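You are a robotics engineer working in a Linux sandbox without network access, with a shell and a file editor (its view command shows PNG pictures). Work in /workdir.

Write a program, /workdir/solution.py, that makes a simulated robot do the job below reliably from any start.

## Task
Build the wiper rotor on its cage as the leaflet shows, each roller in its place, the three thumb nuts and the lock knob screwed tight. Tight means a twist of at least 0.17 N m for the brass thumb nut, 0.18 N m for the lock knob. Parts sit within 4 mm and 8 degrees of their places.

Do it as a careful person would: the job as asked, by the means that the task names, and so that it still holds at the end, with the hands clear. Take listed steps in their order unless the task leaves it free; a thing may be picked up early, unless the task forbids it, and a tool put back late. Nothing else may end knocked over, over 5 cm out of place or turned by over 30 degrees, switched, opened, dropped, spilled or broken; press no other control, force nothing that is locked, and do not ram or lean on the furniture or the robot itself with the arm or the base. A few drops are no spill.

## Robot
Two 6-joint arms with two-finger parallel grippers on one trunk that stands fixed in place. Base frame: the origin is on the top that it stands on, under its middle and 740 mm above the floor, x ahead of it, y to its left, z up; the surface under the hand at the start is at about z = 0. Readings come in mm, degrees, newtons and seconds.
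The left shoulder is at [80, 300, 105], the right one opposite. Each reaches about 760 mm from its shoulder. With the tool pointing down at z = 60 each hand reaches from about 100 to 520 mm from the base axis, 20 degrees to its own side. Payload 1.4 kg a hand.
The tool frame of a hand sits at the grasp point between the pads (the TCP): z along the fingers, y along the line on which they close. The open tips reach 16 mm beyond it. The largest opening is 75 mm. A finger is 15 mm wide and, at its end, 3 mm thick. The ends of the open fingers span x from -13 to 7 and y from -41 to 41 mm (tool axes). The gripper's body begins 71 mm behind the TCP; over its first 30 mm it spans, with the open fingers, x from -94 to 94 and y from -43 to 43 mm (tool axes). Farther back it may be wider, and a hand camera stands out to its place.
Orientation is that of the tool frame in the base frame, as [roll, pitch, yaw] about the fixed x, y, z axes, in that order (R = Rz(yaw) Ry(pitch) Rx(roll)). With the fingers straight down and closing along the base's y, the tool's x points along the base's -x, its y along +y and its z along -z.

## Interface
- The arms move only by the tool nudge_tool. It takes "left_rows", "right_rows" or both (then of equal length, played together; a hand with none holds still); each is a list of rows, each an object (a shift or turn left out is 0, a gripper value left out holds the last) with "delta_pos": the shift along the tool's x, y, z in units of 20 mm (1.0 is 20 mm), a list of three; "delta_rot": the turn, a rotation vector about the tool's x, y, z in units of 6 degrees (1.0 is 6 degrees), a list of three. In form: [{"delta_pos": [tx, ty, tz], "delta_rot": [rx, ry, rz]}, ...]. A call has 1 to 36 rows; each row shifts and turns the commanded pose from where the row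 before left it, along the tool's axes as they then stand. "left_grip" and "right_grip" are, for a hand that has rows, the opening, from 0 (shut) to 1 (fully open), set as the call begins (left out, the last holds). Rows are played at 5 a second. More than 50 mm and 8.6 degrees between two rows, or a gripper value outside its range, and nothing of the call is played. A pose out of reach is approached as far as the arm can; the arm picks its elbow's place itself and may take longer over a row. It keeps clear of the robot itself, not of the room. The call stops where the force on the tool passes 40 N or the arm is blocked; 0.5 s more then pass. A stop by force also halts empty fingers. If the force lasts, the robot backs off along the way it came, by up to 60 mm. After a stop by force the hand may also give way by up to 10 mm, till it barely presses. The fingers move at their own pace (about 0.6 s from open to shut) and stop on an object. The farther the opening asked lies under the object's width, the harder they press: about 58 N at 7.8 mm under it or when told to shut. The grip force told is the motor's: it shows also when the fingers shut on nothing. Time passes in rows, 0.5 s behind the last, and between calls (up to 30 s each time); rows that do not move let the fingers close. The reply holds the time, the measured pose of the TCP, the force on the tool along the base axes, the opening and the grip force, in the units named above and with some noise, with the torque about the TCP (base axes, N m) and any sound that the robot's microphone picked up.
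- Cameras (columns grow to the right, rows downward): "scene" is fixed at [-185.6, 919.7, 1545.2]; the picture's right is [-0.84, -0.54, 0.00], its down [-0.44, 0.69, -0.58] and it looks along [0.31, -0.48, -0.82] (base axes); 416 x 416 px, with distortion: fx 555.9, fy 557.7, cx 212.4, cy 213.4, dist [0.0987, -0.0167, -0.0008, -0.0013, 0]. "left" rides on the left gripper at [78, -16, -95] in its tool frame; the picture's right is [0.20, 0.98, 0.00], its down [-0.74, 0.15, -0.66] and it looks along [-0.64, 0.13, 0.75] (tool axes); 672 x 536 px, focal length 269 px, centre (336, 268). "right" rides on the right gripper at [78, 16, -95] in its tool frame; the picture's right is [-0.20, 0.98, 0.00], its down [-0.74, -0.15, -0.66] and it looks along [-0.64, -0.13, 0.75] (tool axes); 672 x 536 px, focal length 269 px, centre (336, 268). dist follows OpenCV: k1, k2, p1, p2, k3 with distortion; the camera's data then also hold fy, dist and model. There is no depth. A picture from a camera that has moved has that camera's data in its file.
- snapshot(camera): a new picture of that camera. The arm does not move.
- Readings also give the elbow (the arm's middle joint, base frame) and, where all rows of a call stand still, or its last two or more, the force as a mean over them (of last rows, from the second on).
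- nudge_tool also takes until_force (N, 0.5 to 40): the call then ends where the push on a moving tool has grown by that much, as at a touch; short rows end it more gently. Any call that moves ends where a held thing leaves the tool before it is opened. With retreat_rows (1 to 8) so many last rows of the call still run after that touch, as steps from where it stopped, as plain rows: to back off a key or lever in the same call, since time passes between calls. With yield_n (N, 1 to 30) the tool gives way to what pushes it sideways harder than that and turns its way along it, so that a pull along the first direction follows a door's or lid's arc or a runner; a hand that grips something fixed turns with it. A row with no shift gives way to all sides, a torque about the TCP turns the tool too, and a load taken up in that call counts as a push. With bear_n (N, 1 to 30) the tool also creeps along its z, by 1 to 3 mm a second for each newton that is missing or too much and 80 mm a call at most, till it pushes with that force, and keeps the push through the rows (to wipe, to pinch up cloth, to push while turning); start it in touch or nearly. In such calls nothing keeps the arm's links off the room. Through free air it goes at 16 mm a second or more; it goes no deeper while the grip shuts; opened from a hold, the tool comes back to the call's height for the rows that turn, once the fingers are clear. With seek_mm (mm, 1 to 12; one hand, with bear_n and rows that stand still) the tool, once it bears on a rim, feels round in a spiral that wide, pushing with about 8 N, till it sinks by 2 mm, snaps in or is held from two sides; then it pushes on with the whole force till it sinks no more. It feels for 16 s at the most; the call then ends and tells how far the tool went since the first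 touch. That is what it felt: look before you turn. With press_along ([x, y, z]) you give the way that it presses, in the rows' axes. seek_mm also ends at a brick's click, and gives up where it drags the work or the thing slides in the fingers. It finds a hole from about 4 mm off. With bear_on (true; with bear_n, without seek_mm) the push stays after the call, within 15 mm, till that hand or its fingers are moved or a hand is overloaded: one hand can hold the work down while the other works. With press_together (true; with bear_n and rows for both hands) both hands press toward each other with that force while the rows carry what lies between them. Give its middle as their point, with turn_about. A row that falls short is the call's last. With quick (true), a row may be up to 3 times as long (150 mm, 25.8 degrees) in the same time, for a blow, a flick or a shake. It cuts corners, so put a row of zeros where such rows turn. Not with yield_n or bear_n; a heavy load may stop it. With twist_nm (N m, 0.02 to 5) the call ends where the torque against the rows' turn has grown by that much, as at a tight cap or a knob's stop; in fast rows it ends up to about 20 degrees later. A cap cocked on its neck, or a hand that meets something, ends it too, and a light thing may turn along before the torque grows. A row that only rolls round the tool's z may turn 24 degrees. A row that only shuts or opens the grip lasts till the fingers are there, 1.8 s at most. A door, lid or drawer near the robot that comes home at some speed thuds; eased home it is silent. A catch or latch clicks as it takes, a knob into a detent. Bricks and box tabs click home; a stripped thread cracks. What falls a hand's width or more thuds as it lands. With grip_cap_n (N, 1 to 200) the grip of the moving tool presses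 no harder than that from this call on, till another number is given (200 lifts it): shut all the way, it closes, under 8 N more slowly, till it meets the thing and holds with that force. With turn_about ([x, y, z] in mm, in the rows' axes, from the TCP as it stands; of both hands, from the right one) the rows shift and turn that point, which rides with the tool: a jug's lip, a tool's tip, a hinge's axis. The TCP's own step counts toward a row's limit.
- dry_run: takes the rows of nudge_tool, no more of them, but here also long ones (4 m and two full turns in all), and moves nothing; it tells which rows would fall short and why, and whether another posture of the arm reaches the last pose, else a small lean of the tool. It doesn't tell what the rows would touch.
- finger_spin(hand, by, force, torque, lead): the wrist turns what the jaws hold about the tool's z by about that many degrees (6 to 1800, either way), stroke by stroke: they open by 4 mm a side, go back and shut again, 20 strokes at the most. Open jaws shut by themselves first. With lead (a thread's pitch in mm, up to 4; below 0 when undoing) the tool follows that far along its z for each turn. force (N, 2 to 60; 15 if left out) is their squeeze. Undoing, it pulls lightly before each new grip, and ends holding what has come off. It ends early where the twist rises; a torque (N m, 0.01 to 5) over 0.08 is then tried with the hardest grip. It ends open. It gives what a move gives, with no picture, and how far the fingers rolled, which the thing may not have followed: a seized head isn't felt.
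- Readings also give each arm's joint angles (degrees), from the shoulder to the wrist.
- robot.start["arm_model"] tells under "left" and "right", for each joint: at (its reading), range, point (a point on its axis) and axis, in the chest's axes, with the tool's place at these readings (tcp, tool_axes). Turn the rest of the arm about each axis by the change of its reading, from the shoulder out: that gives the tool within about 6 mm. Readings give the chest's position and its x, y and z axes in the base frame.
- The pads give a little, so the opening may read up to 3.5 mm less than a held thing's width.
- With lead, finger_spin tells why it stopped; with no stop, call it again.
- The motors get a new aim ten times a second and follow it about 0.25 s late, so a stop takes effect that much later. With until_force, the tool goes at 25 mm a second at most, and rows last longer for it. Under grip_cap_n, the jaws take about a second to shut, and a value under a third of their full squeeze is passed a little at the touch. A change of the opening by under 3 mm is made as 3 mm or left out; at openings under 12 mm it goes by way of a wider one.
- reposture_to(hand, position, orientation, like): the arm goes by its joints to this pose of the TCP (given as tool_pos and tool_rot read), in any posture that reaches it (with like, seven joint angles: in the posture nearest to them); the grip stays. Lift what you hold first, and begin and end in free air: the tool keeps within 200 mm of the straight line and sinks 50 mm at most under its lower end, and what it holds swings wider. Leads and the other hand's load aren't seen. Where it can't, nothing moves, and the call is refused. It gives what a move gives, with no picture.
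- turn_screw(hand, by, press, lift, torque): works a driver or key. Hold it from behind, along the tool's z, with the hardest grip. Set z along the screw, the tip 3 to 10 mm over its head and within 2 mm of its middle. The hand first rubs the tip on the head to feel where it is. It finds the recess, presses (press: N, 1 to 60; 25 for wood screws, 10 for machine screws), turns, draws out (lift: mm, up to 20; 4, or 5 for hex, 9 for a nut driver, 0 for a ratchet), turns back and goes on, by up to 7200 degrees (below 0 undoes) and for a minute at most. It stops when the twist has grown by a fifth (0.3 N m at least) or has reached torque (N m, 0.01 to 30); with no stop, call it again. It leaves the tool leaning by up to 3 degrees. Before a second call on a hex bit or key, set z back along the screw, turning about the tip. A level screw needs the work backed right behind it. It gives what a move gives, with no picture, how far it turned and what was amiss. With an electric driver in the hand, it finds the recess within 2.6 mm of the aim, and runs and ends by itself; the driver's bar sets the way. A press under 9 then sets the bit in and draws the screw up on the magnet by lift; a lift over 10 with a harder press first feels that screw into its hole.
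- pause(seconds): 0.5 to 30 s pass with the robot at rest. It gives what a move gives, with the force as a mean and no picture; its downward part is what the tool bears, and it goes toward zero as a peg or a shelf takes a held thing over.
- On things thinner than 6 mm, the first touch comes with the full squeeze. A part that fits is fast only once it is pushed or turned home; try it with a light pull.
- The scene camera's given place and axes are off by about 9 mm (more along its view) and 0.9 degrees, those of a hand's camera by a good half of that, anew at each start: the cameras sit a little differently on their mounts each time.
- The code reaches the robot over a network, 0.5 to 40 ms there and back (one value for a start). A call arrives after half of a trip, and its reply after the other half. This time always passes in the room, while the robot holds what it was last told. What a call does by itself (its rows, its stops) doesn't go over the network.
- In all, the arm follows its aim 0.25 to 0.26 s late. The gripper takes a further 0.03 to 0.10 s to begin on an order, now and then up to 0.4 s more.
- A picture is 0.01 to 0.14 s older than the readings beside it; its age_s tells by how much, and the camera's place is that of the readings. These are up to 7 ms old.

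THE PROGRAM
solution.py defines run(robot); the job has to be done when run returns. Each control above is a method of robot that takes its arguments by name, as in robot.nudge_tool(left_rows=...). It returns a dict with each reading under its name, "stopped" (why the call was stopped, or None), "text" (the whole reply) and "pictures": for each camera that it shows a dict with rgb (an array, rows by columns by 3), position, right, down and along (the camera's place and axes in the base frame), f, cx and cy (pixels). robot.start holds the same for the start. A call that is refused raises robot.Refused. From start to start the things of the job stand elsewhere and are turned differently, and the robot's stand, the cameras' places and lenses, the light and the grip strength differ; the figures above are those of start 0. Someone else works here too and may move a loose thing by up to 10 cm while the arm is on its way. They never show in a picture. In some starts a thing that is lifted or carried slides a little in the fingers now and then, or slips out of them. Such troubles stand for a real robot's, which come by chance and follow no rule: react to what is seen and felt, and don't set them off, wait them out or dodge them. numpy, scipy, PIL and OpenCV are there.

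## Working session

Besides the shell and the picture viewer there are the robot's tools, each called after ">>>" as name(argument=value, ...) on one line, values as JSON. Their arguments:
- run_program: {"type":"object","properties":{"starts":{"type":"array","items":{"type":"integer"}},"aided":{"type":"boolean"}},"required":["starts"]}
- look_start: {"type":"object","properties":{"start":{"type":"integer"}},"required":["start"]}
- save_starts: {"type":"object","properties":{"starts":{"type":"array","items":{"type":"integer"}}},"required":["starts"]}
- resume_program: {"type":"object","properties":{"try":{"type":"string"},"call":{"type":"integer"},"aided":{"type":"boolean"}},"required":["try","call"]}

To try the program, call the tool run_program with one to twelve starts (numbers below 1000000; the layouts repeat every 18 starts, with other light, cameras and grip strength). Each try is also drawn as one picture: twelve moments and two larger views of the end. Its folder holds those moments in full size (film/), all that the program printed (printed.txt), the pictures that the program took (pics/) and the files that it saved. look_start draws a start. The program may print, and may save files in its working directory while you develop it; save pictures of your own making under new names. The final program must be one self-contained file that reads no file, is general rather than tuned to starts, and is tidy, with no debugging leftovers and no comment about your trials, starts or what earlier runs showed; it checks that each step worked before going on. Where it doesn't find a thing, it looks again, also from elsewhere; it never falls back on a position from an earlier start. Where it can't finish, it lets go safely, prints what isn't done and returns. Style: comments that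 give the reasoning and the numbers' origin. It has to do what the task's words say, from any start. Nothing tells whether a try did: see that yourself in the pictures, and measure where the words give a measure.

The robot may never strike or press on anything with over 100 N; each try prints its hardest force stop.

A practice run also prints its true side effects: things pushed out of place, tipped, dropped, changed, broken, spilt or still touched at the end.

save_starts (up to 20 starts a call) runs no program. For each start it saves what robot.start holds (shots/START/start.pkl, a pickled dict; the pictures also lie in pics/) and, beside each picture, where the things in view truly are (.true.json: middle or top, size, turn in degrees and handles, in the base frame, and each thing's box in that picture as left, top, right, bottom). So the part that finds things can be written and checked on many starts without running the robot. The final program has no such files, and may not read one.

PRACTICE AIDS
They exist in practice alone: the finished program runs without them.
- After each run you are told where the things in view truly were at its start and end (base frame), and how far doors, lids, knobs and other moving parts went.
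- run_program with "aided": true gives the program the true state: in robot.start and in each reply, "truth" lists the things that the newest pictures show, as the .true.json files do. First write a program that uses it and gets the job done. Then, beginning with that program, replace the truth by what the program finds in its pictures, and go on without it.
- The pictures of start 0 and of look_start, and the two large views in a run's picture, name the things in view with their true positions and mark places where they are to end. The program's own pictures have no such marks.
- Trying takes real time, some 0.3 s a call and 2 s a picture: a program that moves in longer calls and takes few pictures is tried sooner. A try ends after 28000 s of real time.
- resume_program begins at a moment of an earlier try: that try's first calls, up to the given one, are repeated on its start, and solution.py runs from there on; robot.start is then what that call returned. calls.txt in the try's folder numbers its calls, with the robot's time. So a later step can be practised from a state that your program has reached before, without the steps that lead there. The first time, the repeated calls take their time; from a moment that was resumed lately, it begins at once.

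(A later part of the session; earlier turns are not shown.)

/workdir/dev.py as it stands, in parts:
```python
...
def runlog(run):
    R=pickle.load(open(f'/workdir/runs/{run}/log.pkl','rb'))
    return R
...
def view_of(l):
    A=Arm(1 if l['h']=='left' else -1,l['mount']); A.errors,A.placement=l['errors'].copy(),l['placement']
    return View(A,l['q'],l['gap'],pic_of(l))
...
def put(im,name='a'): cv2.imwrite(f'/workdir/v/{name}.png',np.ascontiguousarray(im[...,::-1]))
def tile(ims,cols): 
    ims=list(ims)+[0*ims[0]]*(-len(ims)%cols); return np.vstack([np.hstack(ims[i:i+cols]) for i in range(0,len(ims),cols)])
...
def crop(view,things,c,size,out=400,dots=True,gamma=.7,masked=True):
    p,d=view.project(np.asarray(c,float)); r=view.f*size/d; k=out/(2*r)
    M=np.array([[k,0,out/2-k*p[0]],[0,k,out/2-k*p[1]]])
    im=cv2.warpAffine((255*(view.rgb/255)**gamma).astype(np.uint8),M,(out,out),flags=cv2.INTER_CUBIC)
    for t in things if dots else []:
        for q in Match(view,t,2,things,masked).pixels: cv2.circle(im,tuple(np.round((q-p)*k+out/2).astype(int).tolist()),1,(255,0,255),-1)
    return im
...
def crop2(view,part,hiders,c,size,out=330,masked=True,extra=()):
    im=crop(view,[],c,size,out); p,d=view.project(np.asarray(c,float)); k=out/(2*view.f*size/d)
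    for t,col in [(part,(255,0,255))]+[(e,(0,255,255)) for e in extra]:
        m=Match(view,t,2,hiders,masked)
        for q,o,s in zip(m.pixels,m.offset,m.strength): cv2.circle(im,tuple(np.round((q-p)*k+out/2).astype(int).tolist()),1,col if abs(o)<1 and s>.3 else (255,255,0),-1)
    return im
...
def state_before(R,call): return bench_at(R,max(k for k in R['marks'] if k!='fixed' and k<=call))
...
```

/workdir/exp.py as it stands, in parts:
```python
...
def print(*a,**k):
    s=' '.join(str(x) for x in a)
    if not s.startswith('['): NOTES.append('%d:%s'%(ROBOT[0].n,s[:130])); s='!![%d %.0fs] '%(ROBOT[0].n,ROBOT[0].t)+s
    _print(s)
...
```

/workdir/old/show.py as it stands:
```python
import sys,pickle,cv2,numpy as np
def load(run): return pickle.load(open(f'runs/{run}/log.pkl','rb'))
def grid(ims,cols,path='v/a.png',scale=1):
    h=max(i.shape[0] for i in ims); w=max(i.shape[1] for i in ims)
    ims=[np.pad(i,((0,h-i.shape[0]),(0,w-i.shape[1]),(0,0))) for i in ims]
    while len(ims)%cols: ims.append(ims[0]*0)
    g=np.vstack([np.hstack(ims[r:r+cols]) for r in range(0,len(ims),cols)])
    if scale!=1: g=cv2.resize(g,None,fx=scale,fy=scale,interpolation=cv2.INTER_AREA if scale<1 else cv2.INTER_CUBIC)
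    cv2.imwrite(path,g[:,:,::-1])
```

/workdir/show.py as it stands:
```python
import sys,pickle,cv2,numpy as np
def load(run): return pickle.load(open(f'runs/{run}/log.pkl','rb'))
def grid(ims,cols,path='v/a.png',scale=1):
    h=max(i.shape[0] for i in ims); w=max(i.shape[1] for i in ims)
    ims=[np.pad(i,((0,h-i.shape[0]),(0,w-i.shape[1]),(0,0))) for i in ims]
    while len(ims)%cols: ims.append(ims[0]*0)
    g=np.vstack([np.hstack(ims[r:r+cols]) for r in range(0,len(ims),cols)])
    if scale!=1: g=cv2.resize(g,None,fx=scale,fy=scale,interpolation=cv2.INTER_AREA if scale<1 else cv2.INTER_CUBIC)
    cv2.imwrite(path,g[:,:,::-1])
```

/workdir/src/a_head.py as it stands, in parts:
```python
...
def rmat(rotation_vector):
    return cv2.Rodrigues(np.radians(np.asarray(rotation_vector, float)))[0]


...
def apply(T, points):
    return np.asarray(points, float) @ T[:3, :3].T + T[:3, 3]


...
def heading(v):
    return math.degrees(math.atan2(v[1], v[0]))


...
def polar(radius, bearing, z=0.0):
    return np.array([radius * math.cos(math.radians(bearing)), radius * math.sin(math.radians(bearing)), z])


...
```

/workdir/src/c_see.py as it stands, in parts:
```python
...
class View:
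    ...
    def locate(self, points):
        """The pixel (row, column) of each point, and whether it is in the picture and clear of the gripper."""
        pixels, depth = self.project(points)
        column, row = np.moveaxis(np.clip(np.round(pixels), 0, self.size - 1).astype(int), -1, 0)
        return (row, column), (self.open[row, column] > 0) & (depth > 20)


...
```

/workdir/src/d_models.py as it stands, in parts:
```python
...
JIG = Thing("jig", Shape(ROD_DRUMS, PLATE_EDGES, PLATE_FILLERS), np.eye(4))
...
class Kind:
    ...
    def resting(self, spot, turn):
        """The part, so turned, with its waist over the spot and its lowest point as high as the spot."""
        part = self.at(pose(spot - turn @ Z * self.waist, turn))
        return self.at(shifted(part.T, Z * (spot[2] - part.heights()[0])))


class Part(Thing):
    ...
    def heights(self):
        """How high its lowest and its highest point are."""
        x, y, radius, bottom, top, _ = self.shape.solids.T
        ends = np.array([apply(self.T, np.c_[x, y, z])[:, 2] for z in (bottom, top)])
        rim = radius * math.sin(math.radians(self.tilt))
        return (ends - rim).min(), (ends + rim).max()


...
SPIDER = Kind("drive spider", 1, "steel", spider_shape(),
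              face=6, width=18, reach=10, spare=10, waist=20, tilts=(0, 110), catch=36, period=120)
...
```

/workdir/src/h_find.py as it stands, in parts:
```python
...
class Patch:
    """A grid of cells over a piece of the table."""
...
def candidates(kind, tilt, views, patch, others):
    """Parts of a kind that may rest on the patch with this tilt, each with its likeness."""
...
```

```bash
cd /workdir; cat src/k_work.py src/l_run.py
```

```text
# ---------------------------------------------------------------- taking parts and setting them down

# The wrist cannot point the fingers straight down as high as the rods' tips, so parts are mounted with leaning
# fingers.  At the table they can lean from about 40 degrees back to 45 forward.
MOUNTING_PITCHES = (30, 24, 36, 42, 50, 55, 60)


class Way:
    """Which hand takes which part, and how (the tool's pose in the part's frame); where it goes, if onto the table."""

    def __init__(self, rating, hand, part, grip, landing=None):
        self.rating, self.hand, self.part, self.grip, self.landing = rating, hand, part, grip, landing


def direct_way(bench, step, parts):
    """The best way in which one hand can take one of the parts and mount it, or None."""
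    ways, period = [], step.kind.period or 15
    for hand in bench.hands:
        everything = bench.obstacles(hand, planning=True)
        near = [bench.obstacles(hand, part, planning=True) for part in parts]
        for pitch in MOUNTING_PITCHES:
            placings = {}
            for part, obstacles in zip(parts, near):
                # A part that lies is taken with the fingers leant back, and stands up as they lean forward.
                table_pitch = pitch - part.tilt * (not part.upright)
                for rating, grip in pick_options(hand, part, table_pitch, obstacles) if table_pitch > -42 else []:
                    top_grip = from_above(step.kind, grip)
                    # Grips that differ by whole periods of the part are mounted alike.
                    alike = round(heading(top_grip[:3, 1])) % period, round(top_grip[2, 2], 1), round(top_grip[2, 3])
                    if alike not in placings:
                        placings[alike] = top_grip[2, 2] < 0 and place_option(hand, top_grip, step, everything)
                    if placings[alike]:
                        rating += placings[alike][0] - abs(pitch - 30) / 3 + (hand is bench.active)
                        ways.append(Way(rating, hand, part, grip))
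            if any(way.hand is hand and way.rating > -4 for way in ways):
                break
    # What stands near the jig should go first, as the growing rotor will be in the way.
    return max(ways, key=lambda way: way.rating + max(160 - np.linalg.norm(way.part.middle[:2]), 0) / 5, default=None)


def free_spots(bench, kind, hands):
    """Places on the table for a part, with room for the fingers, that lie well for the hands; the best first."""
    x, y = np.mgrid[190:480:20, -560:561:20].reshape(2, -1)
    spots = apply(bench.base, np.c_[x, y, 0 * x])
    points = np.vstack(bench.fixed + [surface(part, 8) for part in bench.loose])
    free = cKDTree(points[:, :2]).query(spots[:, :2])[0] - kind.size
    # An arm is most at ease about 330 mm from its shoulder.
    shoulders = [apply(hand.arm.foot(), hand.arm.shoulder) * [1, 1, 0] for hand in hands]
    awkward = np.max([abs(np.linalg.norm(spots - shoulder, axis=1) - 330) for shoulder in shoulders], axis=0)
    chosen = []
    for i in np.argsort(awkward / 3 - np.minimum(free, 75)):
        if free[i] > 12 and len(chosen) < 10 and all(np.linalg.norm(spots[i] - spot) > 40 for spot in chosen):
            chosen.append(spots[i])
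    return chosen


def landing_pitches(kind, grip, tilt):
    """The fingers' pitches at which a part in this grip can be let go so that it settles with the tilt.

    Each comes with the pitch at which it would have just that tilt.  The less it has to rock the better.
    """
    if by_its_ends(grip):
        return [(pitch, pitch) for pitch in (30, 0) if tilt == 90]
    axis = tool_turn(0, 0) @ grip[2, :3]
    lean = heading([axis[2], axis[0]])
    exact = {round(wrap(lean - sign * tilt, 180 if kind.either_way else 360), 1) for sign in (1, -1)}
    pairs = [(pitch - math.copysign(share * kind.catch, pitch), pitch) for share in (0, 0.4, 0.7, 1) for pitch in exact]
    return [pair for pair in pairs if -45 < pair[0] < 70]


def landing(hand, kind, grip, tilt, spot, obstacles):
    """The part as it is best let go over the spot and as it will then rest, or None."""
    def part_at(bearing, pitch):
        return kind.resting(spot, tool_turn(bearing, pitch) @ grip[:3, :3].T)

    for pitch, exact in landing_pitches(kind, grip, tilt):
        rated = [(rate_on_table(hand, part_at(bearing, pitch), grip, obstacles), bearing) for bearing in range(0, 360, 15)]
        best = max([pair for pair in rated if pair[0] is not None], default=None)
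        if best:
            return part_at(best[1], pitch), part_at(best[1], exact)
    return None


def table_picks(bench, parts):
    """The best ways to take one of the parts, for each hand and pitch; the best first."""
    picks = []
    for cramped, nudge in ((False, 0), (True, 0), (True, 7)):
        for hand, part in itertools.product(bench.hands, parts):
            obstacles = bench.obstacles(hand, part, planning=True)
            obstacles.nudge = nudge
            for pitch in range(-40, 61, 5) if cramped or not part.upright else range(-40, 46, 10):
                options = sorted(pick_options(hand, part, pitch, obstacles, cramped), key=lambda pair: -pair[0])
                picks += [Way(rating - abs(pitch - 30) / 8 - nudge, hand, part, grip) for rating, grip in options[:1 if part.upright else 2]]
        if any(way.rating > -8 for way in picks):
            break
    return sorted(picks, key=lambda way: -way.rating)


def relay_way(bench, step, parts):
    """A way to move one of the parts to where it can be mounted from; else to where it is nearer upright or easier to take."""
    kind, picks, first = step.kind, table_picks(bench, parts), None
    nearest = min(bench.hands, key=lambda hand: np.linalg.norm(apply(hand.arm.foot(), hand.arm.shoulder)))
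    for tilt in kind.tilts:
        able = [way for way in picks if tilt < way.part.tilt + 20 and landing_pitches(kind, way.grip, tilt)]
        # A part that is to be righted is taken with the pitch that leaves least for the way down.
        able.sort(key=lambda way: max(abs(landing_pitches(kind, way.grip, tilt)[0][1]), 45))
        for way in [way for hand in bench.hands for way in [way for way in able if way.hand is hand][:2]]:
            obstacles = bench.obstacles(way.hand, way.part, planning=True)
            spots = free_spots(bench, kind, [way.hand, nearest]) + free_spots(bench, kind, [way.hand])
            landings = filter(None, (landing(way.hand, kind, way.grip, tilt, spot, obstacles) for spot in spots))
            for release, settled in itertools.islice(landings, 4):
                relay = Way(way.rating, way.hand, way.part, way.grip, release)
                if direct_way(bench, step, [settled]):
                    return relay
                first = first or relay
    return first


def pick(bench, way):
    """Looks at a part from close above, takes it and lifts it."""
    hand, part, kind = way.hand, way.part, way.part.kind
    rise, spare, T = Z * hover_for(part), Z * spare_of(part, way.grip), part.T @ way.grip
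    bench.go(hand, hand.posture(shifted(T, rise)), opening_for(part, way.grip), then=[hand.posture(shifted(T, spare))])
    view, bench.views = hand.look(), []
    bench.loose.remove(part)
    spread = [5, 5, 0.7, 2, 2, 5] if kind is RING else [5, 5, 0.7, 0.01, 0.01, 5]
    share, seen = fit(part, around(part.T, 10, 2), [view], spread, [JIG] + bench.mounted + bench.loose, reaches=(5, 4, 3, 2, 2))
    LOG_("pick fit", kind.name, share, colour_share(seen, [view]), between(part.T, seen.T))
    if likeness(share, seen, [view]) < 0.5:
        # If it is found here again, the next try will come from another side.
        hand.refused.append(hand.q)
        bench.doubted.append(part)
        raise Failed("it is no longer where it was")
    bench.loose.append(seen)
    T = seen.T @ way.grip
    hand.settle(hand.posture(shifted(T, rise)))
    # Beside its own feet the robot may not let the fingers go all the way down.
    descents = filter(None, (hand.line_rows(shifted(T, share * spare), 7) for share in (0, 0.4, 0.7, 1)))
    rows = next(filter(hand.allowed, descents), None)
    if rows is None:
        hand.refused.append(hand.q)
        raise Blocked("seen from close by, it is out of reach in this way")
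    bench.loose.remove(seen)
    why = hand.play(rows) or hand.play(hand.still(4), 0)
    LOG_("shut", hand.gap, between(T, hand.tool)[:3], hand.force, why)
    # The pads give, so the gap reads up to 3.5 mm less than the part's width.
    if why or not -5.5 < hand.gap - width_of(part, way.grip) < 4.5:
        bench.doubted.append(part)
        hand.grip(opening_for(part, way.grip))
        hand.line(shifted(T, rise), 9)
        raise Failed("the fingers missed it")
    # The fingers have pushed the part to the middle between them.
    in_hand = inv(hand.tool) @ seen.T
    hand.held = kind.at(shifted(in_hand, -Y * apply(in_hand, way.grip[:3, 3])[1]))
    hand.line(shifted(hand.goal, rise), 9)


def set_down(bench, hand, part):
    """Puts the held part on the table in the pose of "part", and lifts the open fingers away."""
    grip, rise = inv(hand.held.T), Z * hover_for(part)
    T = part.T @ grip
    bench.go(hand, hand.posture(shifted(T, rise)), then=[hand.posture(T)])
    # The command goes 2 mm too low, so that the part surely touches.
    hand.line(shifted(T, -Z * 2), 5)
    LOG_("set down", part.kind.at(hand.tool @ hand.held.T).heights(), hand.force)
    hand.held = None
    hand.grip(hand.gap + 13)
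    hand.line(shifted(T, rise), 7)


def put_away(bench, hand):
    """Sets the held part down on a free spot, upright if it can."""
    kind, grip, obstacles = hand.held.kind, inv(hand.held.T), bench.obstacles(hand, planning=True)
    for tilt in kind.tilts:
        for spot in free_spots(bench, kind, [hand]):
            found = landing(hand, kind, grip, tilt, spot, obstacles)
            if found:
                return set_down(bench, hand, found[0])
    raise Failed(f"there is no place to set the {kind.name} down")


# ---------------------------------------------------------------- putting parts on


def held_height(hand):
    return (hand.tool @ hand.held.T)[2, 3]


def stir(hand, step, turn, radius):
    """Presses the part lightly on the ledge that it has caught on, and circles it till its bore finds the way.

    The arm yields by a millimetre to each newton, so a command 5 mm too low presses with 5 N.  What has to
    fit in its turn as well is rocked to and fro meanwhile.
    """
    z, grip = held_height(hand) - 5, inv(hand.held.T)
    rock = {RING: 1.5, SPIDER: 1.5, COUPLING: 2 * radius}.get(step.kind, 0)
    shares = np.r_[np.linspace(0.3, 1, 14), 1, 1, 0.8, 0.5, 0, 0]
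    hand.move([hand.posture(shifted(step.at_height(z, turn + rock * share * math.sin(0.7 * i)), polar(radius * share, 50 * i)) @ grip)
               for i, share in enumerate(shares)])


def lower(bench, hand, step, turn):
    """Takes the held part down over the tip and each ledge.  Returns whether it went all the way."""
    grip = inv(hand.held.T)
    lowest = lowest_height(hand, grip, step, turn, bench.obstacles(hand))
    for ledge in step.ledges:
        goal = max(ledge - 12, lowest - 5)
        for radius in (3, 5, 7, None):
            hand.line(step.at_height(goal, turn) @ grip, 4)
            LOG_("lower", goal - ledge, between(step.at_height(ledge, turn), hand.tool @ hand.held.T), hand.force)
            if held_height(hand) < ledge - 3.2:
                break
            if radius is None:
                return False
            stir(hand, step, turn, radius)
    if step.threaded:
        # Its 5 mm of lead-in are too little to go by the readings of so soft an arm.
        gauge(bench, hand)
        LOG_("on the stud", between(step.at_height(step.rest, turn), hand.tool @ hand.held.T))
        return held_height(hand) < step.rest + LEAD_IN / 2
    if goal > lowest - 2:
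        hand.line(step.at_height(lowest - 2 * (lowest == step.rest), turn) @ grip, 9)
    LOG_("lowest", held_height(hand) - lowest, lowest - step.rest, hand.force)
    return True


def withdraw(bench, hand, step):
    """Lets go and lifts the fingers clear of the tip and of the part."""
    hand.held, bench.pending = None, step.kind.at(step.at_height(step.rest))
    hand.grip(release_for(step.kind))
    T, top = hand.goal, max(step.entry, step.rest + step.kind.height)
    for height in (28, 22, 16, 0, -20):
        rows = hand.line_rows(shifted(T, Z * max(top + height - T[2, 3], 10)), 14)
        if rows and hand.allowed(rows):
            return hand.move(rows)


def bring_over(bench, hand, step):
    """Brings the held part to just above its tip, upright as measured.  Returns the turn that it has there."""
    for _ in range(4):
        option = place_option(hand, inv(hand.held.T), step, bench.obstacles(hand, planning=True))
        if option is None:
            break
        over, down = (hand.posture(step.at_height(z, option[1]) @ inv(hand.held.T)) for z in (step.entry + ABOVE, step.entry))
        try:
            bench.go(hand, over, then=[down])
        except Blocked:
            continue
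        moved = gauge(bench, hand)
        q = hand.arm.solve(step.at_height(step.entry + 8, option[1]) @ inv(hand.held.T), 1)
        # If it has slid or swivelled much, the hand has to go to a new posture and measure again.
        if q is not None and np.linalg.norm(moved[:3]) < 5 and np.linalg.norm(moved[3:]) < 4:
            for _ in range(3):
                if np.linalg.norm(hand.settle(q)[:2]) < 1.2:
                    break
            return option[1]
    raise Failed("it sits badly in the hand")


def put_on(bench, hand, step):
    """Takes the held part down its rod or the shaft and lets it go."""
    step.begun = True
    hand.held.T = inv(from_above(step.kind, inv(hand.held.T)))
    for _ in range(4):
        turn = bring_over(bench, hand, step)
        over = step.at_height(step.entry + ABOVE, turn) @ inv(hand.held.T)
        try:
            if lower(bench, hand, step, turn):
                return withdraw(bench, hand, step)
        except Failed as trouble:
            print(f"While lowering {step.name}: {trouble}")
            if not hand.holds():
                return withdraw(bench, hand, step)
        hand.line(over, 6)
    raise Failed("it would not go on")


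# ---------------------------------------------------------------- screwing

# The task asks for 0.17 and 0.18 N m; the arm's friction adds up to 0.07 N m to a reading.
TIGHT = 0.25
# From the first thread to the seat, in degrees: about six turns of 1 mm.
RUN_DOWN = {NUT: 2140, KNOB: 2215}
# A seated nut goes on by some 30 degrees while the twist rises, and ever more the fingers slip on it.  In a long
# stroke they would then wander off it, so the last strokes are short, and they add up to well over that.
SHORT_STROKE, OVERRUN = 24, 110


def widest_stroke(bench, step):
    """The hand, grip and range of turns that give the longest stroke round a nut or knob.

    The wrist's own roll is of no use, as the fingers lean; the whole hand swings about the stud.
    """
    best, turns = (0,), np.arange(-180, 180, 4)
    for hand in bench.hands:
        obstacles = bench.obstacles(hand, bench.pending, planning=True)
        for pitch in (16, 20, 30, 42, 55):
            grip = grip_at(Z * (step.kind.reach + 1.5), tool_turn(0, pitch))
            free = [all(rate_column(hand, step.at_height(step.bottom, turn) @ grip, (0, step.rest - step.bottom + 1), gap, obstacles, 2.5)
                        is not None for gap in (step.kind.width - 1.5, release_for(step.kind))) for turn in turns]
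            for stretch, in ndimage.find_objects(ndimage.label(free)[0]):
                low, high = turns[stretch][[0, -1]]
                hover = hand.arm.solve(step.at_height(step.rest + 16, (low + high) / 2) @ grip)
                rating = min(high - low, 140) - abs(pitch - 30) / 3
                if hover is not None and rating > best[0] and all(span(hover, q) > 50 for q in hand.refused):
                    best = (rating, hand, grip, low, high)
    if best[0] < 12:
        raise Failed("no hand can turn it")
    return best[1:]


def twist_about(hand, point):
    """The clockwise twist that the hand puts on an upright axis through the point, N m."""
    to_world = hand.arm.foot()[:3, :3]
    return (to_world @ hand.torque + np.cross((hand.tool[:3, 3] - point) / 1000, to_world @ hand.force))[2]


def screw(bench, step, part, left):
    """Turns a nut or knob clockwise, stroke by stroke, by the degrees that are left to its seat, and on till it is tight.

    Returns whether it has twice withstood the twist that counts as tight.
    """
    hand, grip, low, high = widest_stroke(bench, step)
    middle, z, opening = (low + high) / 2, part.at[2], release_for(step.kind)
    LOG_("stroke", hand.name, low, high, angle(grip[:3, 2], -Z), left)

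    def arc(start, end):
        turns = np.linspace(start, end, int(abs(end - start) / 8) + 2)
        return [hand.posture(step.at_height(z, middle + turn) @ grip) for turn in np.r_[start, turns]]

    def turn_now():
        return wrap(heading((inv(step.seat) @ hand.tool @ inv(grip))[:3, 0]) - middle)

    bench.go(hand, hand.posture(step.at_height(max(z, step.rest - 2) + 16, middle) @ grip), opening + 4)
    felt = 0
    try:
        hand.line(step.at_height(z, middle) @ grip, 5)
        hand.lag = np.zeros(6)
        while left > -(OVERRUN if felt >= 2 else 5 * OVERRUN):
            half = np.clip(0 if felt else left - 20, SHORT_STROKE, high - low) / 2
            hand.move(arc(turn_now(), half), opening)
            # Over many strokes the command could drift off the stud; booking half of each miss keeps it there.
            hand.aim = (hand.aim + hand.q) / 2
            # The strokes that tighten it run to their end; the others stop where the twist rises.
            stopped = hand.play(arc(half, -half), 0, **({} if -OVERRUN < left < 45 else {"twist_nm": TIGHT}))
            if not hand.holds():
                raise Failed("the fingers lost it")
            turned = max(half - turn_now(), 10)
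            left, z = left - turned, max(step.bottom, min(z, part.at[2] - 1) - turned / 360)
            if "torque" in (stopped or "") or twist_about(hand, part.at) > TIGHT:
                felt += 1
                # The seat is not where the count has it if it is first felt later, or three times in a row sooner.
                left = 0 if felt == (1 if left < 0 else 3) else left
            elif left > 45:
                felt = 0
            STROKE_(hand, step, stopped, turned, left, felt)
        return felt >= 2
    finally:
        hand.move(arc(turn_now(), 0), opening)
        hand.line(step.at_height(step.rest + 14, middle) @ grip, 6)


# ---------------------------------------------------------------- the job


def bring(bench, step):
    """Takes a part to its place, or one stage nearer to it."""
    parts = [part for part in bench.loose if part.kind is step.kind]
    parts = [part for part in parts if hung_up(part)] or parts
    if not parts:
        raise Failed("none is known to be on the table")
    way = direct_way(bench, step, parts) or relay_way(bench, step, parts)
    if way is None:
        # They may have been seen wrongly, so they are looked for anew, and every posture gets another chance.
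        bench.loose = [part for part in bench.loose if part not in parts]
        bench.doubted += parts
        for hand in bench.hands:
            hand.refused = []
        raise Failed("no hand can get at it")
    LOG_("way", way.hand.name, way.rating, angle((way.part.T @ way.grip)[:3, 2], -Z), way.part.tilt, apply(inv(bench.base), way.part.at),
         way.landing and (apply(inv(bench.base), way.landing.at), way.landing.tilt))
    pick(bench, way)
    if way.landing is None:
        put_on(bench, way.hand, step)
    else:
        set_down(bench, way.hand, way.landing)


def free_hand(bench):
    hand = bench.active
    if hand.held is not None and hand.holds():
        put_away(bench, hand)
    hand.held = None


def take_stock(bench, step):
    """Finds out where the part has got to.  Returns it if it rests in its place."""
    free_hand(bench)
    near = bench.active.tool[:3, 3]
    bench.loose = [part for part in bench.loose if not hung_up(part)]
    part = seen_on_rod(bench, step) if step.begun and step.kind in bench.missing() else None
    if part is not None and part.at[2] < step.rest + SEATED:
        return part
    bench.pending = None
    if part is not None:
        print(f"{step.name} has hung up {part.at[2] - step.rest:.0f} mm too high")
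        bench.loose.append(part)
    elif bench.missing():
        bench.search(near)
    return None


def mount(bench, step):
    """Gets a part to rest in its place, whatever happens to it on the way."""
    patience = 16
    while patience > 0:
        for action, cost in ((bring, 1), (take_stock, 0)):
            try:
                part = None if action is bring and (bench.active.held or bench.pending) else action(bench, step)
            except Failed as trouble:
                print(f"Trouble with {step.name}: {trouble}")
                part, cost = None, {Blocked: 0.25, Lost: 4}.get(type(trouble), 1)
            if part is not None:
                return part
            patience -= cost
    raise Failed(f"{step.name} could not be mounted")


def tighten(bench, step, part):
    """Screws a nut or knob home, and looks whether it has gone down all the way."""
    left = RUN_DOWN[step.kind]
    for last in (False, False, False, False, True):
        try:
            tight = screw(bench, step, part, left)
        except Failed as trouble:
            print(f"Trouble in screwing {step.name}: {trouble}")
            tight = False
        part = seen_on_rod(bench, step)
        if part is None:
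            bench.pending = None
            part, left = mount(bench, step), RUN_DOWN[step.kind]
        elif part.at[2] < step.bottom + SEATED and (tight or last):
            if not tight:
                print(f"Not sure that {step.name} is tight: the fingers slip before they feel it")
            return
        else:
            # A picture gives the height to half a turn or so; too few turns do less harm than too many.
            left = max(part.at[2] - step.bottom - 0.5, 0) * 360
    raise Failed(f"{step.name} could not be screwed home")


def run(robot):
    bench, steps = Bench(robot), leaflet_steps()
    try:
        bench.survey()
        while steps:
            step = steps[0]
            BEGIN_(bench, step)
            for hand in bench.hands:
                hand.refused = []
            part = mount(bench, step)
            if step.threaded:
                tighten(bench, step, part)
            bench.mounted.append(step.kind.at(step.seat))
            bench.pending = None
            steps.pop(0)
    except Failed as trouble:
        print(f"Gave up: {trouble}.  Not done: " + "; ".join(step.name for step in steps))
    try:
        if bench.fixed:
            free_hand(bench)
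            bench.park(bench.active)
    except Failed as trouble:
        print(f"The hands could not be cleared away: {trouble}")
```

```bash
cd /workdir; cat hooks.py exp.py late.py dev.py; ls runs
```

```text
# ---- development only
import pickle,time,os,base64,zlib
np.set_printoptions(precision=2,suppress=True,linewidth=220)
LOG=[]; TAG=['']; WALL={}; ROBOT=[None]; MARKS={}
def LOG_(*a): print('[%d %.0fs]'%(ROBOT[0].n,ROBOT[0].t),*[round(x,2) if isinstance(x,float) else x for x in a])
def look(self):
    r=self.robot.snapshot(camera=self.name); pic=r['pictures'][self.name]
    v=View(self.arm,self.q,self.gap,pic)
    LOG.append(dict(h=self.name,q=self.q,gap=self.gap,tag=TAG[0],aim=self.aim.copy(),t=self.reply['t'],call=ROBOT[0].n,truth=r.get('truth'),errors=self.arm.errors.copy(),placement=self.arm.placement,mount=self.arm.told_mount,
        held=self.held and (self.held.kind.name,self.held.T.copy()),pic=dict(rgb=cv2.imencode('.png',np.asarray(pic['rgb'],np.uint8))[1].tobytes(),f=pic['f'],cx=pic['cx'],cy=pic['cy'])))
    v.n=len(LOG)-1
    return v
Hand.look=look
def save(**k): pickle.dump(dict(log=LOG,marks=MARKS,**k),open('log.pkl','wb'))
class Timed:
    def __init__(s,r): s.r=r; s.start=r.start; s.Refused=r.Refused; WALL['t0']=time.time(); s.n=0; s.t=0; ROBOT[0]=s; s.truth=None
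    def fake(s):
        s.start=dict(s.start,pictures={h:dict(position=np.zeros(3),right=X,down=Y,along=Z) for h in ('left','right')}); return s
    def __getattr__(s,n):
        f=getattr(s.r,n)
        def g(**k):
            t=time.time(); s.n+=1; o=f(**k); [print('SOUND',o[x]) for x in o if 'sound' in x or 'heard' in x]; WALL[n]=WALL.get(n,0)+time.time()-t; s.t=o.get('t',s.t); s.truth=o.get('truth') or s.truth; return o
        return g
def wall(): print('wall %.0f cpu %.0f'%(time.time()-WALL['t0'],time.process_time()),{k:round(v) for k,v in WALL.items() if k!='t0'})
def things_out(ps): return [(p.kind.name,p.T.copy()) for p in ps]
def things_in(ps): return [[k for k in KINDS if k.name==n][0].at(T) for n,T in ps]
def mark(b,name,**extra):
    "keeps all that a resumed try needs"
    if 'fixed' not in MARKS: MARKS['fixed']=[np.round(p*4).astype(np.int16) for p in b.fixed]
    MARKS[ROBOT[0].n]=dict(name=name,call=ROBOT[0].n,base=b.base,loose=things_out(b.loose),mounted=things_out(b.mounted),extra=extra,
        hands=[dict(errors=h.arm.errors.copy(),placement=h.arm.placement,mount=h.arm.told_mount,aim=h.aim.copy(),lag=h.lag.copy(),opening=h.opening,q=h.q.copy(),gap=h.gap,held=things_out([h.held] if h.held else [])) for h in b.hands])
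    LOG_('MARK',name)
def restore(robot):
    "the embedded state whose postures are those of robot.start"
    class Stub(Hand):
        def note(s,r):
            if 'left_tool_pos' in r: Hand.note(s,r)
    robot.fake(); b=Bench(robot)
    S=min(STATE,key=lambda S:sum(span(h.q,d['q']) for h,d in zip(b.hands,S['hands']))+abs(S.get('t',0)-robot.start['t'])*('t' in S))
    b.base=S['base']; b.loose=things_in(S['loose']); b.mounted=things_in(S['mounted']); b.fixed=[p/4 for p in S['fixed']]; robot.n=S['call']; robot.t=robot.start['t']
    for h,d in zip(b.hands,S['hands']):
        h.arm.errors,h.arm.placement,h.arm.told_mount,h.aim,h.lag,h.opening=d['errors'],d['placement'],d['mount'],d['aim'],d['lag'],d['opening']
        h.held=(things_in(d['held'])+[None])[0]
    print('restored',S['name'],S['call'],[round(span(h.q,d['q']),1) for h,d in zip(b.hands,S['hands'])])
    return b,S
def tr(name): return [(t['centre'],t['yaw'],t['tilt'],t['foot_top_z']) for t in ROBOT[0].truth or [] if name in t['name'] and t['foot_top_z'][0]>16]
job=run; NOTES=[]; _print=print
def print(*a,**k):
    s=' '.join(str(x) for x in a)
    if not s.startswith('['): NOTES.append('%d:%s'%(ROBOT[0].n,s[:130])); s='!![%d %.0fs] '%(ROBOT[0].n,ROBOT[0].t)+s
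    _print(s)
def BEGIN_(b,step): TAG[0]=step.name; mark(b,step.name)
def STROKE_(hand,step,why,turned,left,felt):
    if why or left<100 or felt: LOG_('stroke',round(turned),'left',round(left),'felt',felt,'gap',hand.gap,'tz',twist_about(hand,step.seat[:3,3]),why and why[:70])
def run(robot):
    TAG[0]='round'
    try: job(Timed(robot))
    finally:
        save(); _print('-'*2400); _print('\n'.join(NOTES[-8:])); _print('t',round(ROBOT[0].t),'wall %.0f cpu %.0f'%(time.time()-WALL['t0'],time.process_time()))
all_steps=leaflet_steps
def leaflet_steps(): return all_steps()[13:]
# loads the program's sources into the caller's namespace, with helpers for offline work
import glob,pickle,sys,os,time
for _f in sorted(glob.glob('/workdir/src/*.py')): exec(compile(open(_f).read(),_f,'exec'))
from show import load
from scipy.spatial.transform import Rotation as Rot
np.set_printoptions(precision=2,suppress=True,linewidth=220)
View.rgb=property(lambda s: s.fine/np.float32(64))
def read_T(r,h): return pose(r[h+'_tool_pos'],Rot.from_euler('xyz',r[h+'_tool_rot'],degrees=True).as_matrix())
def cam_T(pic): return pose(pic['position'],np.array([pic['right'],pic['down'],pic['along']]).T)
def old_views(run,h,tags):
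    L=[l for l in load(run) if l['cam']==h]
    A=Arm(1 if h=='left' else -1,inv(read_T(L[0]['r'],h))@cam_T(L[0]['pic']))
    return A,{t:[View(A,A.read_joints(read_T(l['r'],h)),l['r'][h+'_finger_gap'],l['pic']) for l in L if l['tag']==t] for t in tags}
def paint(view,things,k=2,masked=True,gamma=.8,mask=False):
    im=cv2.resize((255*(view.rgb/255)**gamma).astype(np.uint8),None,fx=k,fy=k,interpolation=cv2.INTER_CUBIC)
    if mask:
        cs=cv2.findContours(cv2.resize(view.open,None,fx=k,fy=k),cv2.RETR_LIST,cv2.CHAIN_APPROX_NONE)[0]; cv2.drawContours(im,cs,-1,(0,255,255),1)
    for t in things:
        for p in Match(view,t,2,things,masked).pixels: cv2.circle(im,tuple(np.round((p+.5)*k-.5).astype(int).tolist()),1,(255,0,255),-1)
    return im
def runlog(run):
    R=pickle.load(open(f'/workdir/runs/{run}/log.pkl','rb'))
    return R
def pic_of(l):
    p=l['pic']
    return dict(p,rgb=cv2.imdecode(np.frombuffer(p['rgb'],np.uint8),1)) if isinstance(p['rgb'],bytes) else p
def view_of(l):
    A=Arm(1 if l['h']=='left' else -1,l['mount']); A.errors,A.placement=l['errors'].copy(),l['placement']
    return View(A,l['q'],l['gap'],pic_of(l))
def kind_named(n): return [k for k in KINDS if k.name==n][0]
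def LOG_(*a): print(*a)
def put(im,name='a'): cv2.imwrite(f'/workdir/v/{name}.png',np.ascontiguousarray(im[...,::-1]))
def tile(ims,cols): 
    ims=list(ims)+[0*ims[0]]*(-len(ims)%cols); return np.vstack([np.hstack(ims[i:i+cols]) for i in range(0,len(ims),cols)])
def embed_marks(*pairs):
    out=[]
    for run,call in pairs:
        M=runlog(run)['marks']; out.append(dict(M[call],fixed=M['fixed']))
    embed(out)
def replay(run,tags=None,fresh=False):
    "views of a run, per hand, with arms as last logged (or uncalibrated)"
    L=runlog(run)['log']; arms={}; V={'left':[],'right':[]}
    for l in L:
        A=arms[l['h']]=Arm(1 if l['h']=='left' else -1,l['mount'])
        if not fresh: A.errors,A.placement=l['errors'].copy(),l['placement']
    for n,l in enumerate(L):
        if tags is None or l['tag'] in tags:
            v=View(arms[l['h']],l['q'],l['gap'],pic_of(l)); v.n=n; v.tag=l['tag']; v.truth=l['truth']; V[l['h']].append(v)
    return arms,V
def calibrated(run):
    f=f'/workdir/v/cal_{run}.pkl'; A,V=replay(run,('round',),fresh=True)
    if os.path.exists(f):
        for h,(e,p,sl) in pickle.load(open(f,'rb')).items():
            A[h].errors,A[h].placement=e,p
            for v,s in zip(V[h],sl): v.update(s)
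        return A,V
    for h in V:
        place_arm(A[h],V[h]); calibrate_on_edges(A[h],V[h],[],PLATE,(6,5,4,3)); calibrate_on_edges(A[h],V[h],[v for v in V[h] if v.gap>70],JIG,(4,3,3,2,2))
    pickle.dump({h:(A[h].errors,A[h].placement,[v.slack for v in V[h]]) for h in V},open(f,'wb'))
    return A,V
def truths(run):
    "every thing that the run's pictures showed, by first sighting"
    out=[]
    for l in runlog(run)['log']:
        for t in l['truth'] or []:
            if not any(t['name']==o['name'] and np.linalg.norm(np.subtract(t['centre'],o['centre']))<8 for o in out): out.append(t)
    return out
def embed(obj,path='/workdir/state.py'):
    import base64,zlib
    open(path,'w').write('import base64,zlib,pickle\nSTATE=pickle.loads(zlib.decompress(base64.b64decode("%s")))\n'%base64.b64encode(zlib.compress(pickle.dumps(obj))).decode())
def fit_model(fn,p,spread,T,views,free=(3,3,.2,.2,.2,5),reaches=(6,5,4,3,3,2,2,2)):
    "fits a parametric shape and its pose to several views"
    names=list(p); x=np.array([p[k] for k in names],float); x0=x.copy(); sp=np.array([spread.get(k,2) for k in names]); T0=T
    mk=lambda x: fn(**dict(zip(names,x)))
    for reach in reaches:
        n=len(x); E=Equations(n+6+6*len(views)); E.expect(np.arange(n),x0-x,sp); E.expect(n+np.arange(6),between(T,T0),free)
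        th=Thing('x',mk(x),T); alt=[mk(x+1e-4*e) for e in np.eye(n)]; ag=[]
        for i,v in enumerate(views):
            si=n+6+6*i+np.arange(6); E.expect(si,-v.slack,SLACK*1.5)
            m=Match(v,th,reach); eye=apply(inv(T),v.eye); o=th.shape.outline(eye)[:,:3]
            if not len(m.points): continue
            k=cKDTree(apply(T,o)).query(m.points)[1]
            J=np.array([((((a.outline(eye)[:,:3]-o)[k]/1e-4)@T[:3,:3].T)*m.gradient).sum(1) if len(a.outline(eye))==len(o) else 0*k for a in alt]).T
            E.add(np.r_[np.arange(n+6),si],np.c_[J,m.rows(T[:3,3]),-m.rows(v.eye)],m.offset,m.weights()*4); ag.append(round(m.agreement()/len(m.points),2))
        s=E.solve(); x=x+s[:n]; T=twisted(T,s[n:n+6])
        for i,v in enumerate(views): v.update(v.slack+s[n+6+6*i:n+12+6*i])
    print({k:round(float(a),2) for k,a in zip(names,x)},'at',T[:3,3],rvec(T),ag)
    return Thing('x',mk(x),T)
def crop(view,things,c,size,out=400,dots=True,gamma=.7,masked=True):
    p,d=view.project(np.asarray(c,float)); r=view.f*size/d; k=out/(2*r)
    M=np.array([[k,0,out/2-k*p[0]],[0,k,out/2-k*p[1]]])
    im=cv2.warpAffine((255*(view.rgb/255)**gamma).astype(np.uint8),M,(out,out),flags=cv2.INTER_CUBIC)
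    for t in things if dots else []:
        for q in Match(view,t,2,things,masked).pixels: cv2.circle(im,tuple(np.round((q-p)*k+out/2).astype(int).tolist()),1,(255,0,255),-1)
    return im
RUNS={int(r.split('start')[1]):r for r in ['007_start0','007_start15','007_start17']+[f'008_start{i}' for i in (2,3,4,5,6)]+[f'012_start{i}' for i in (1,7,8,9,10,11,12,13,14,16)]}
RUNS=dict(sorted(RUNS.items()))
def kind_of(name): return [k for k in KINDS if k.name in name][0] if any(k.name in name for k in KINDS) else None
def world_truth(run,A):
    "true parts in the world frame, by the mean of both arms' idea of the base"
    out=[]
    for t in truths(run):
        k=kind_of(t['name'])
        if k: out.append((k,apply(base_of(A),t['centre'])*[1,1,0],t))
    return out
def base_of(A):
    l,r=[apply(A[h].foot(),A[h].shoulder) for h in ('left','right')]; R=rmat(Z*(heading(l-r)-90))
    return pose((l+r)/2*[1,1,0]-R@[60,0,0],R)
def found_parts(s): return [[k for k in KINDS if k.name==n][0].at(T) for n,T in pickle.load(open(f'/workdir/v/parts{s}.pkl','rb'))]
def mosaic(views,low,high,z=10,cell=1.):
    P=Patch.__new__(Patch); P.CELL=cell; P.__init__(low,high); acc=0; n=0
    for v in views:
        m=P.from_above(v,v.open,z)[...,None]*1./(np.sqrt((P.x-v.eye[0])**2+(P.y-v.eye[1])**2+v.eye[2]**2)[...,None]/300)**8
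        acc=acc+m*np.dstack([P.from_above(v,np.ascontiguousarray(v.rgb[...,c]*MAT_COLOUR[c]/v.mat[c]),z) for c in range(3)]); n=n+m
    return np.clip(acc/(n+1e-9),0,255).astype(np.uint8)[::-1,::-1].copy()
class H:
    def __init__(s,name,arm): s.name=name; s.arm=arm; s.q=PARKED.copy(); s.gap=75
def crop2(view,part,hiders,c,size,out=330,masked=True,extra=()):
    im=crop(view,[],c,size,out); p,d=view.project(np.asarray(c,float)); k=out/(2*view.f*size/d)
    for t,col in [(part,(255,0,255))]+[(e,(0,255,255)) for e in extra]:
        m=Match(view,t,2,hiders,masked)
        for q,o,s in zip(m.pixels,m.offset,m.strength): cv2.circle(im,tuple(np.round((q-p)*k+out/2).astype(int).tolist()),1,col if abs(o)<1 and s>.3 else (255,255,0),-1)
    return im
def held_at(l): return kind_named(l['held'][0]).at(l['held'][1].copy())
def regauge(R,call,size=32,out=400):
    "replays the gauge whose picture was this call"
    l=[l for l in R['log'] if l['call']==call][0]; v=view_of(l); b=bench_at(R,max(k for k in R['marks'] if k!='fixed' and k<=call))
    h=[h for h in b.hands if h.name==l['h']][0]; h.q=l['q']; h.gap=l['gap']; h.held=held_at(l); h.look=lambda: v
    gauge(b,h); part=h.held.kind.at(h.tool@h.held.T); hid=[JIG]+b.mounted+[part,Gripper(v.tool,v.gap)]
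    return crop2(v,part,hid,part.at+Z*min(0,part.kind.height/2-6),size,out,masked=False,extra=[ROD_TIPS])
class FH(Hand):
    def __init__(s,name,arm,q=PARKED): s.name=name; s.arm=arm; s.q=q.copy(); s.aim=q.copy(); s.lag=np.zeros(6); s.gap=s.opening=75; s.held=None; s.rows=0; s.refused=[]
    def allowed(s,goals): return min(from_robot(s.arm,q,s.opening) for q in goals)>-4
    def play(s,goals,opening=None,**k):
        s.q=goals[-1].copy(); s.aim=s.q+s.lag; s.rows+=len(goals)
        if opening is not None: s.gap=s.opening=opening
def bench_at(R,call=None):
    M=R['marks']; S=M[call or min(k for k in M if k!='fixed')]; b=Bench.__new__(Bench); b.hands=[]
    for n,d in zip(('left','right'),S['hands']):
        A=Arm(1 if n=='left' else -1,d['mount']); A.errors,A.placement=d['errors'],d['placement']; h=FH(n,A,d['q']); h.gap=d['gap']; h.opening=d['opening']; b.hands.append(h)
        h.held=kind_named(d['held'][0][0]).at(d['held'][0][1]) if d['held'] else None
    b.active=b.hands[0]; b.doubted=[]; b.pending=None; b.views=[]; b.base=S['base']; b.fixed=[p/4 for p in M['fixed']]; b.loose,b.mounted=[[kind_named(n).at(T) for n,T in S[k]] for k in ('loose','mounted')]
    return b
def layout(s):
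    "a bench with fake hands for a surveyed layout"
    f=f'/workdir/v/bench{s}.pkl'
    if not os.path.exists(f):
        A,V=calibrated(RUNS[s]); b=Bench.__new__(Bench); b.hands=[FH(h,A[h]) for h in ('left','right')]; b.base=base_frame(b.hands)
        fixed=fixed_points(V['left']+V['right'],b.table(),b.base,found_parts(s))
        pickle.dump(([(A[h].told_mount,A[h].errors,A[h].placement) for h in ('left','right')],fixed),open(f,'wb'))
    arms,fixed=pickle.load(open(f,'rb')); b=Bench.__new__(Bench); b.hands=[]
    for n,side,(m,e,p) in zip(('left','right'),(1,-1),arms):
        A=Arm(side,m); A.errors,A.placement=e,p; b.hands.append(FH(n,A))
    b.base=base_frame(b.hands); b.fixed=fixed; b.loose=found_parts(s); b.mounted=[]; b.active=b.hands[0]; b.doubted=[]; b.pending=None; b.views=[]; b.chance=np.random.default_rng(0)
    return b
def state_before(R,call): return bench_at(R,max(k for k in R['marks'] if k!='fixed' and k<=call))
def shot(R,call): return [l for l in R['log'] if l['call']==call][0]
002_start0
003_start0
004_start0
004_start1
004_start2
004_start3
005_start0
005_start1
005_start2
006_start0
007_start0
007_start15
007_start17
008_start1
008_start2
008_start3
008_start4
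008_start5
008_start6
008_start7
008_start8
009_start0
010_start0
011_start0
012_start1
012_start10
012_start11
012_start12
012_start13
012_start14
012_start16
012_start7
012_start8
012_start9
013_start0
013_start15
013_start3
014_start0
015_start0
016_start0
017_start0
018_start2
018_start3
018_start6
018_start7
019_start2
019_start3
019_start6
019_start7
020_start2
020_start3
021_start18
021_start19
021_start20
021_start21
021_start22
021_start23
021_start24
021_start25
021_start26
021_start27
021_start28
021_start29
022_start30
022_start31
022_start32
022_start33
022_start34
022_start35
023_start0
023_start1
023_start2
023_start3
024_start36
024_start37
024_start44
024_start47
024_start48
024_start49
024_start50
024_start53
025_start37
025_start47
025_start50
026_start37
026_start47
026_start50
```

```bash
cd /workdir; export OMP_NUM_THREADS=1; cat > t1.py <<'E'
from dev import *
for run,lo,hi,c in (('021_start23',305,345,[267,128,12]),('021_start29',328,360,[144,-720,11])):
    R=runlog(run); b=state_before(R,lo); L=[l for l in R['log'] if lo<=l['call']<=hi]
    V=[view_of(l) for l in L]; w=apply(b.base,c)
    ok=[(l['call'],v) for l,v in zip(L,V) if v.locate(w[None])[1][0]]
    print(run,w,[(n,round(np.linalg.norm(v.eye-w))) for n,v in ok], heading(b.base[:3,0]))
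    put(tile([crop(v,[],w,65,300) for n,v in ok[:10]],5),'a' if '23' in run else 'b')
E
python3 t1.py
```

```text
021_start23 [-116.8     8.73   12.  ] [(309, 225), (311, 259), (313, 291), (316, 224), (318, 238), (329, 544), (331, 466), (333, 445), (340, 584), (342, 516), (344, 457)] 2.4851703851473697
021_start29 [-213.73 -546.72   11.  ] [(334, 349), (336, 391), (338, 469), (340, 424), (342, 448)] 1.7654747913910283
```

View /workdir/v/a.png

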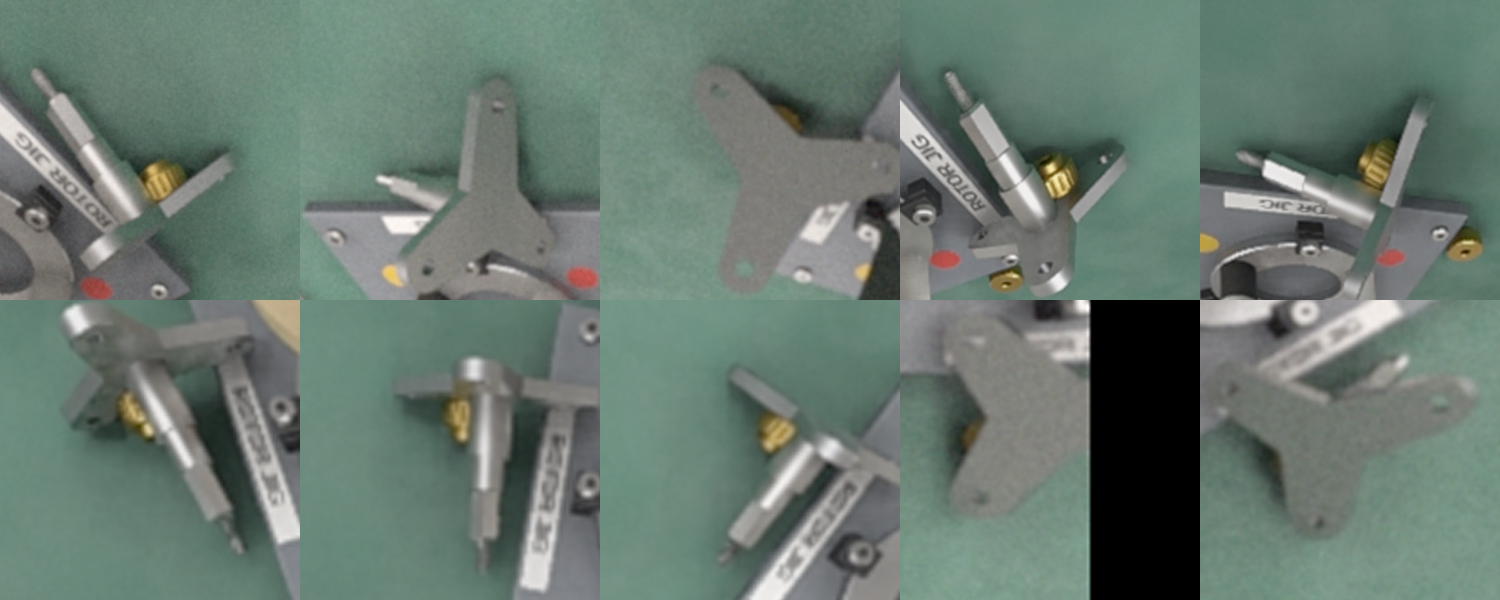

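View /workdir/v/b.png

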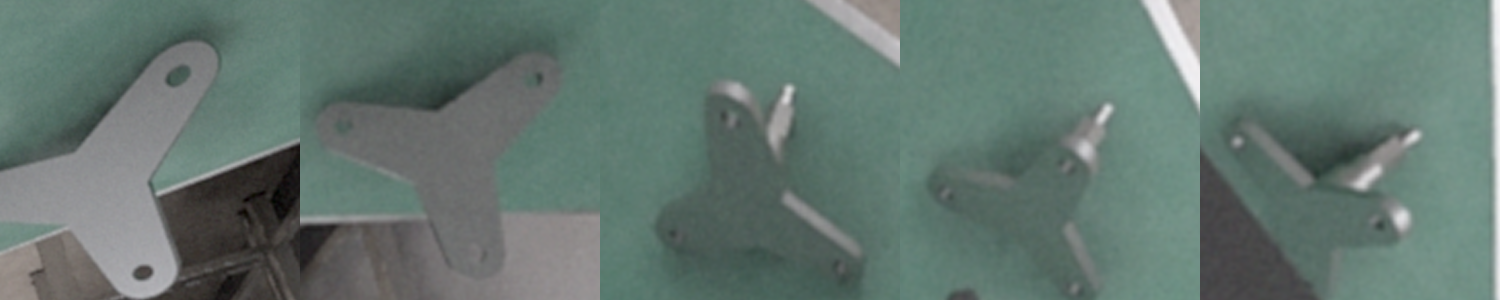

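```bash
cd /workdir; export OMP_NUM_THREADS=1; cat > t1.py <<'E'
from dev import *
ims=[]
for run,lo,hi,c in (('021_start23',305,319,[267,128,12]),('021_start29',328,345,[144,-720,11])):
    R=runlog(run); b=state_before(R,lo); L=[l for l in R['log'] if lo<=l['call']<=hi]
    V=[view_of(l) for l in L]; w=apply(b.base,c)
    P=Patch(w-200,w+200); t=time.time()
    C=candidates(SPIDER,110,V,P,[JIG]+b.mounted); print(time.time()-t)
    for s,p in C: print(round(s,2),p.middle-w,p.tilt,heading(p.T[:3,2]))
    pat=SPIDER.resting(np.zeros(3),rmat(-Y*110)); print(pat.heights(),apply(pat.T,[polar(40,a,3) for a in (0,120,240)]+[Z*72]))
    s,p=min(C,key=lambda sp:np.linalg.norm(sp[1].middle-w))
    ok=[v for v in V if v.locate(w[None])[1][0]][:5]
    ims+=[crop2(v,p,[JIG],w,65,300) for v in ok]
put(tile(ims,5))
E
python3 t1.py
```

```text
1.0928599834442139
0.1 [-176.35   79.4    11.11] 110.00022730438022 29.870707935928014
0.1 [-182.23   67.41   11.56] 109.9998276121733 -74.78875848853156
0.0 [-194.    79.    11.5] 109.99999999995829 -7.016709298534876e-15
0.23 [ 130.56 -173.23   10.96] 110.00046404337341 -179.84428622094953
0.23 [13.31 12.52 11.09] 110.00035484713061 150.0459612412558
(np.float64(0.0), np.float64(77.41546904698892)) [[  2.29   0.    66.9 ]
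 [ 22.82  34.64  10.52]
 [ 22.82 -34.64  10.52]
 [-48.86   0.     5.71]]
1.7667326927185059
0.19 [103.16 -82.62  12.16] 110.00003981468402 -89.53540731998886
0.19 [ 82.35 -89.64  12.03] 110.00035190771084 -89.93985579238806
0.15 [132.73 -92.21  12.5 ] 109.99999648911289 -90.68671890521706
0.21 [-158.29  -91.86   12.73] 109.99972475755462 -90.32343172357243
0.13 [114.99 -71.38  12.34] 110.00012959471444 164.8593995574724
(np.float64(0.0), np.float64(77.41546904698892)) [[  2.29   0.    66.9 ]
 [ 22.82  34.64  10.52]
 [ 22.82 -34.64  10.52]
 [-48.86   0.     5.71]]
```

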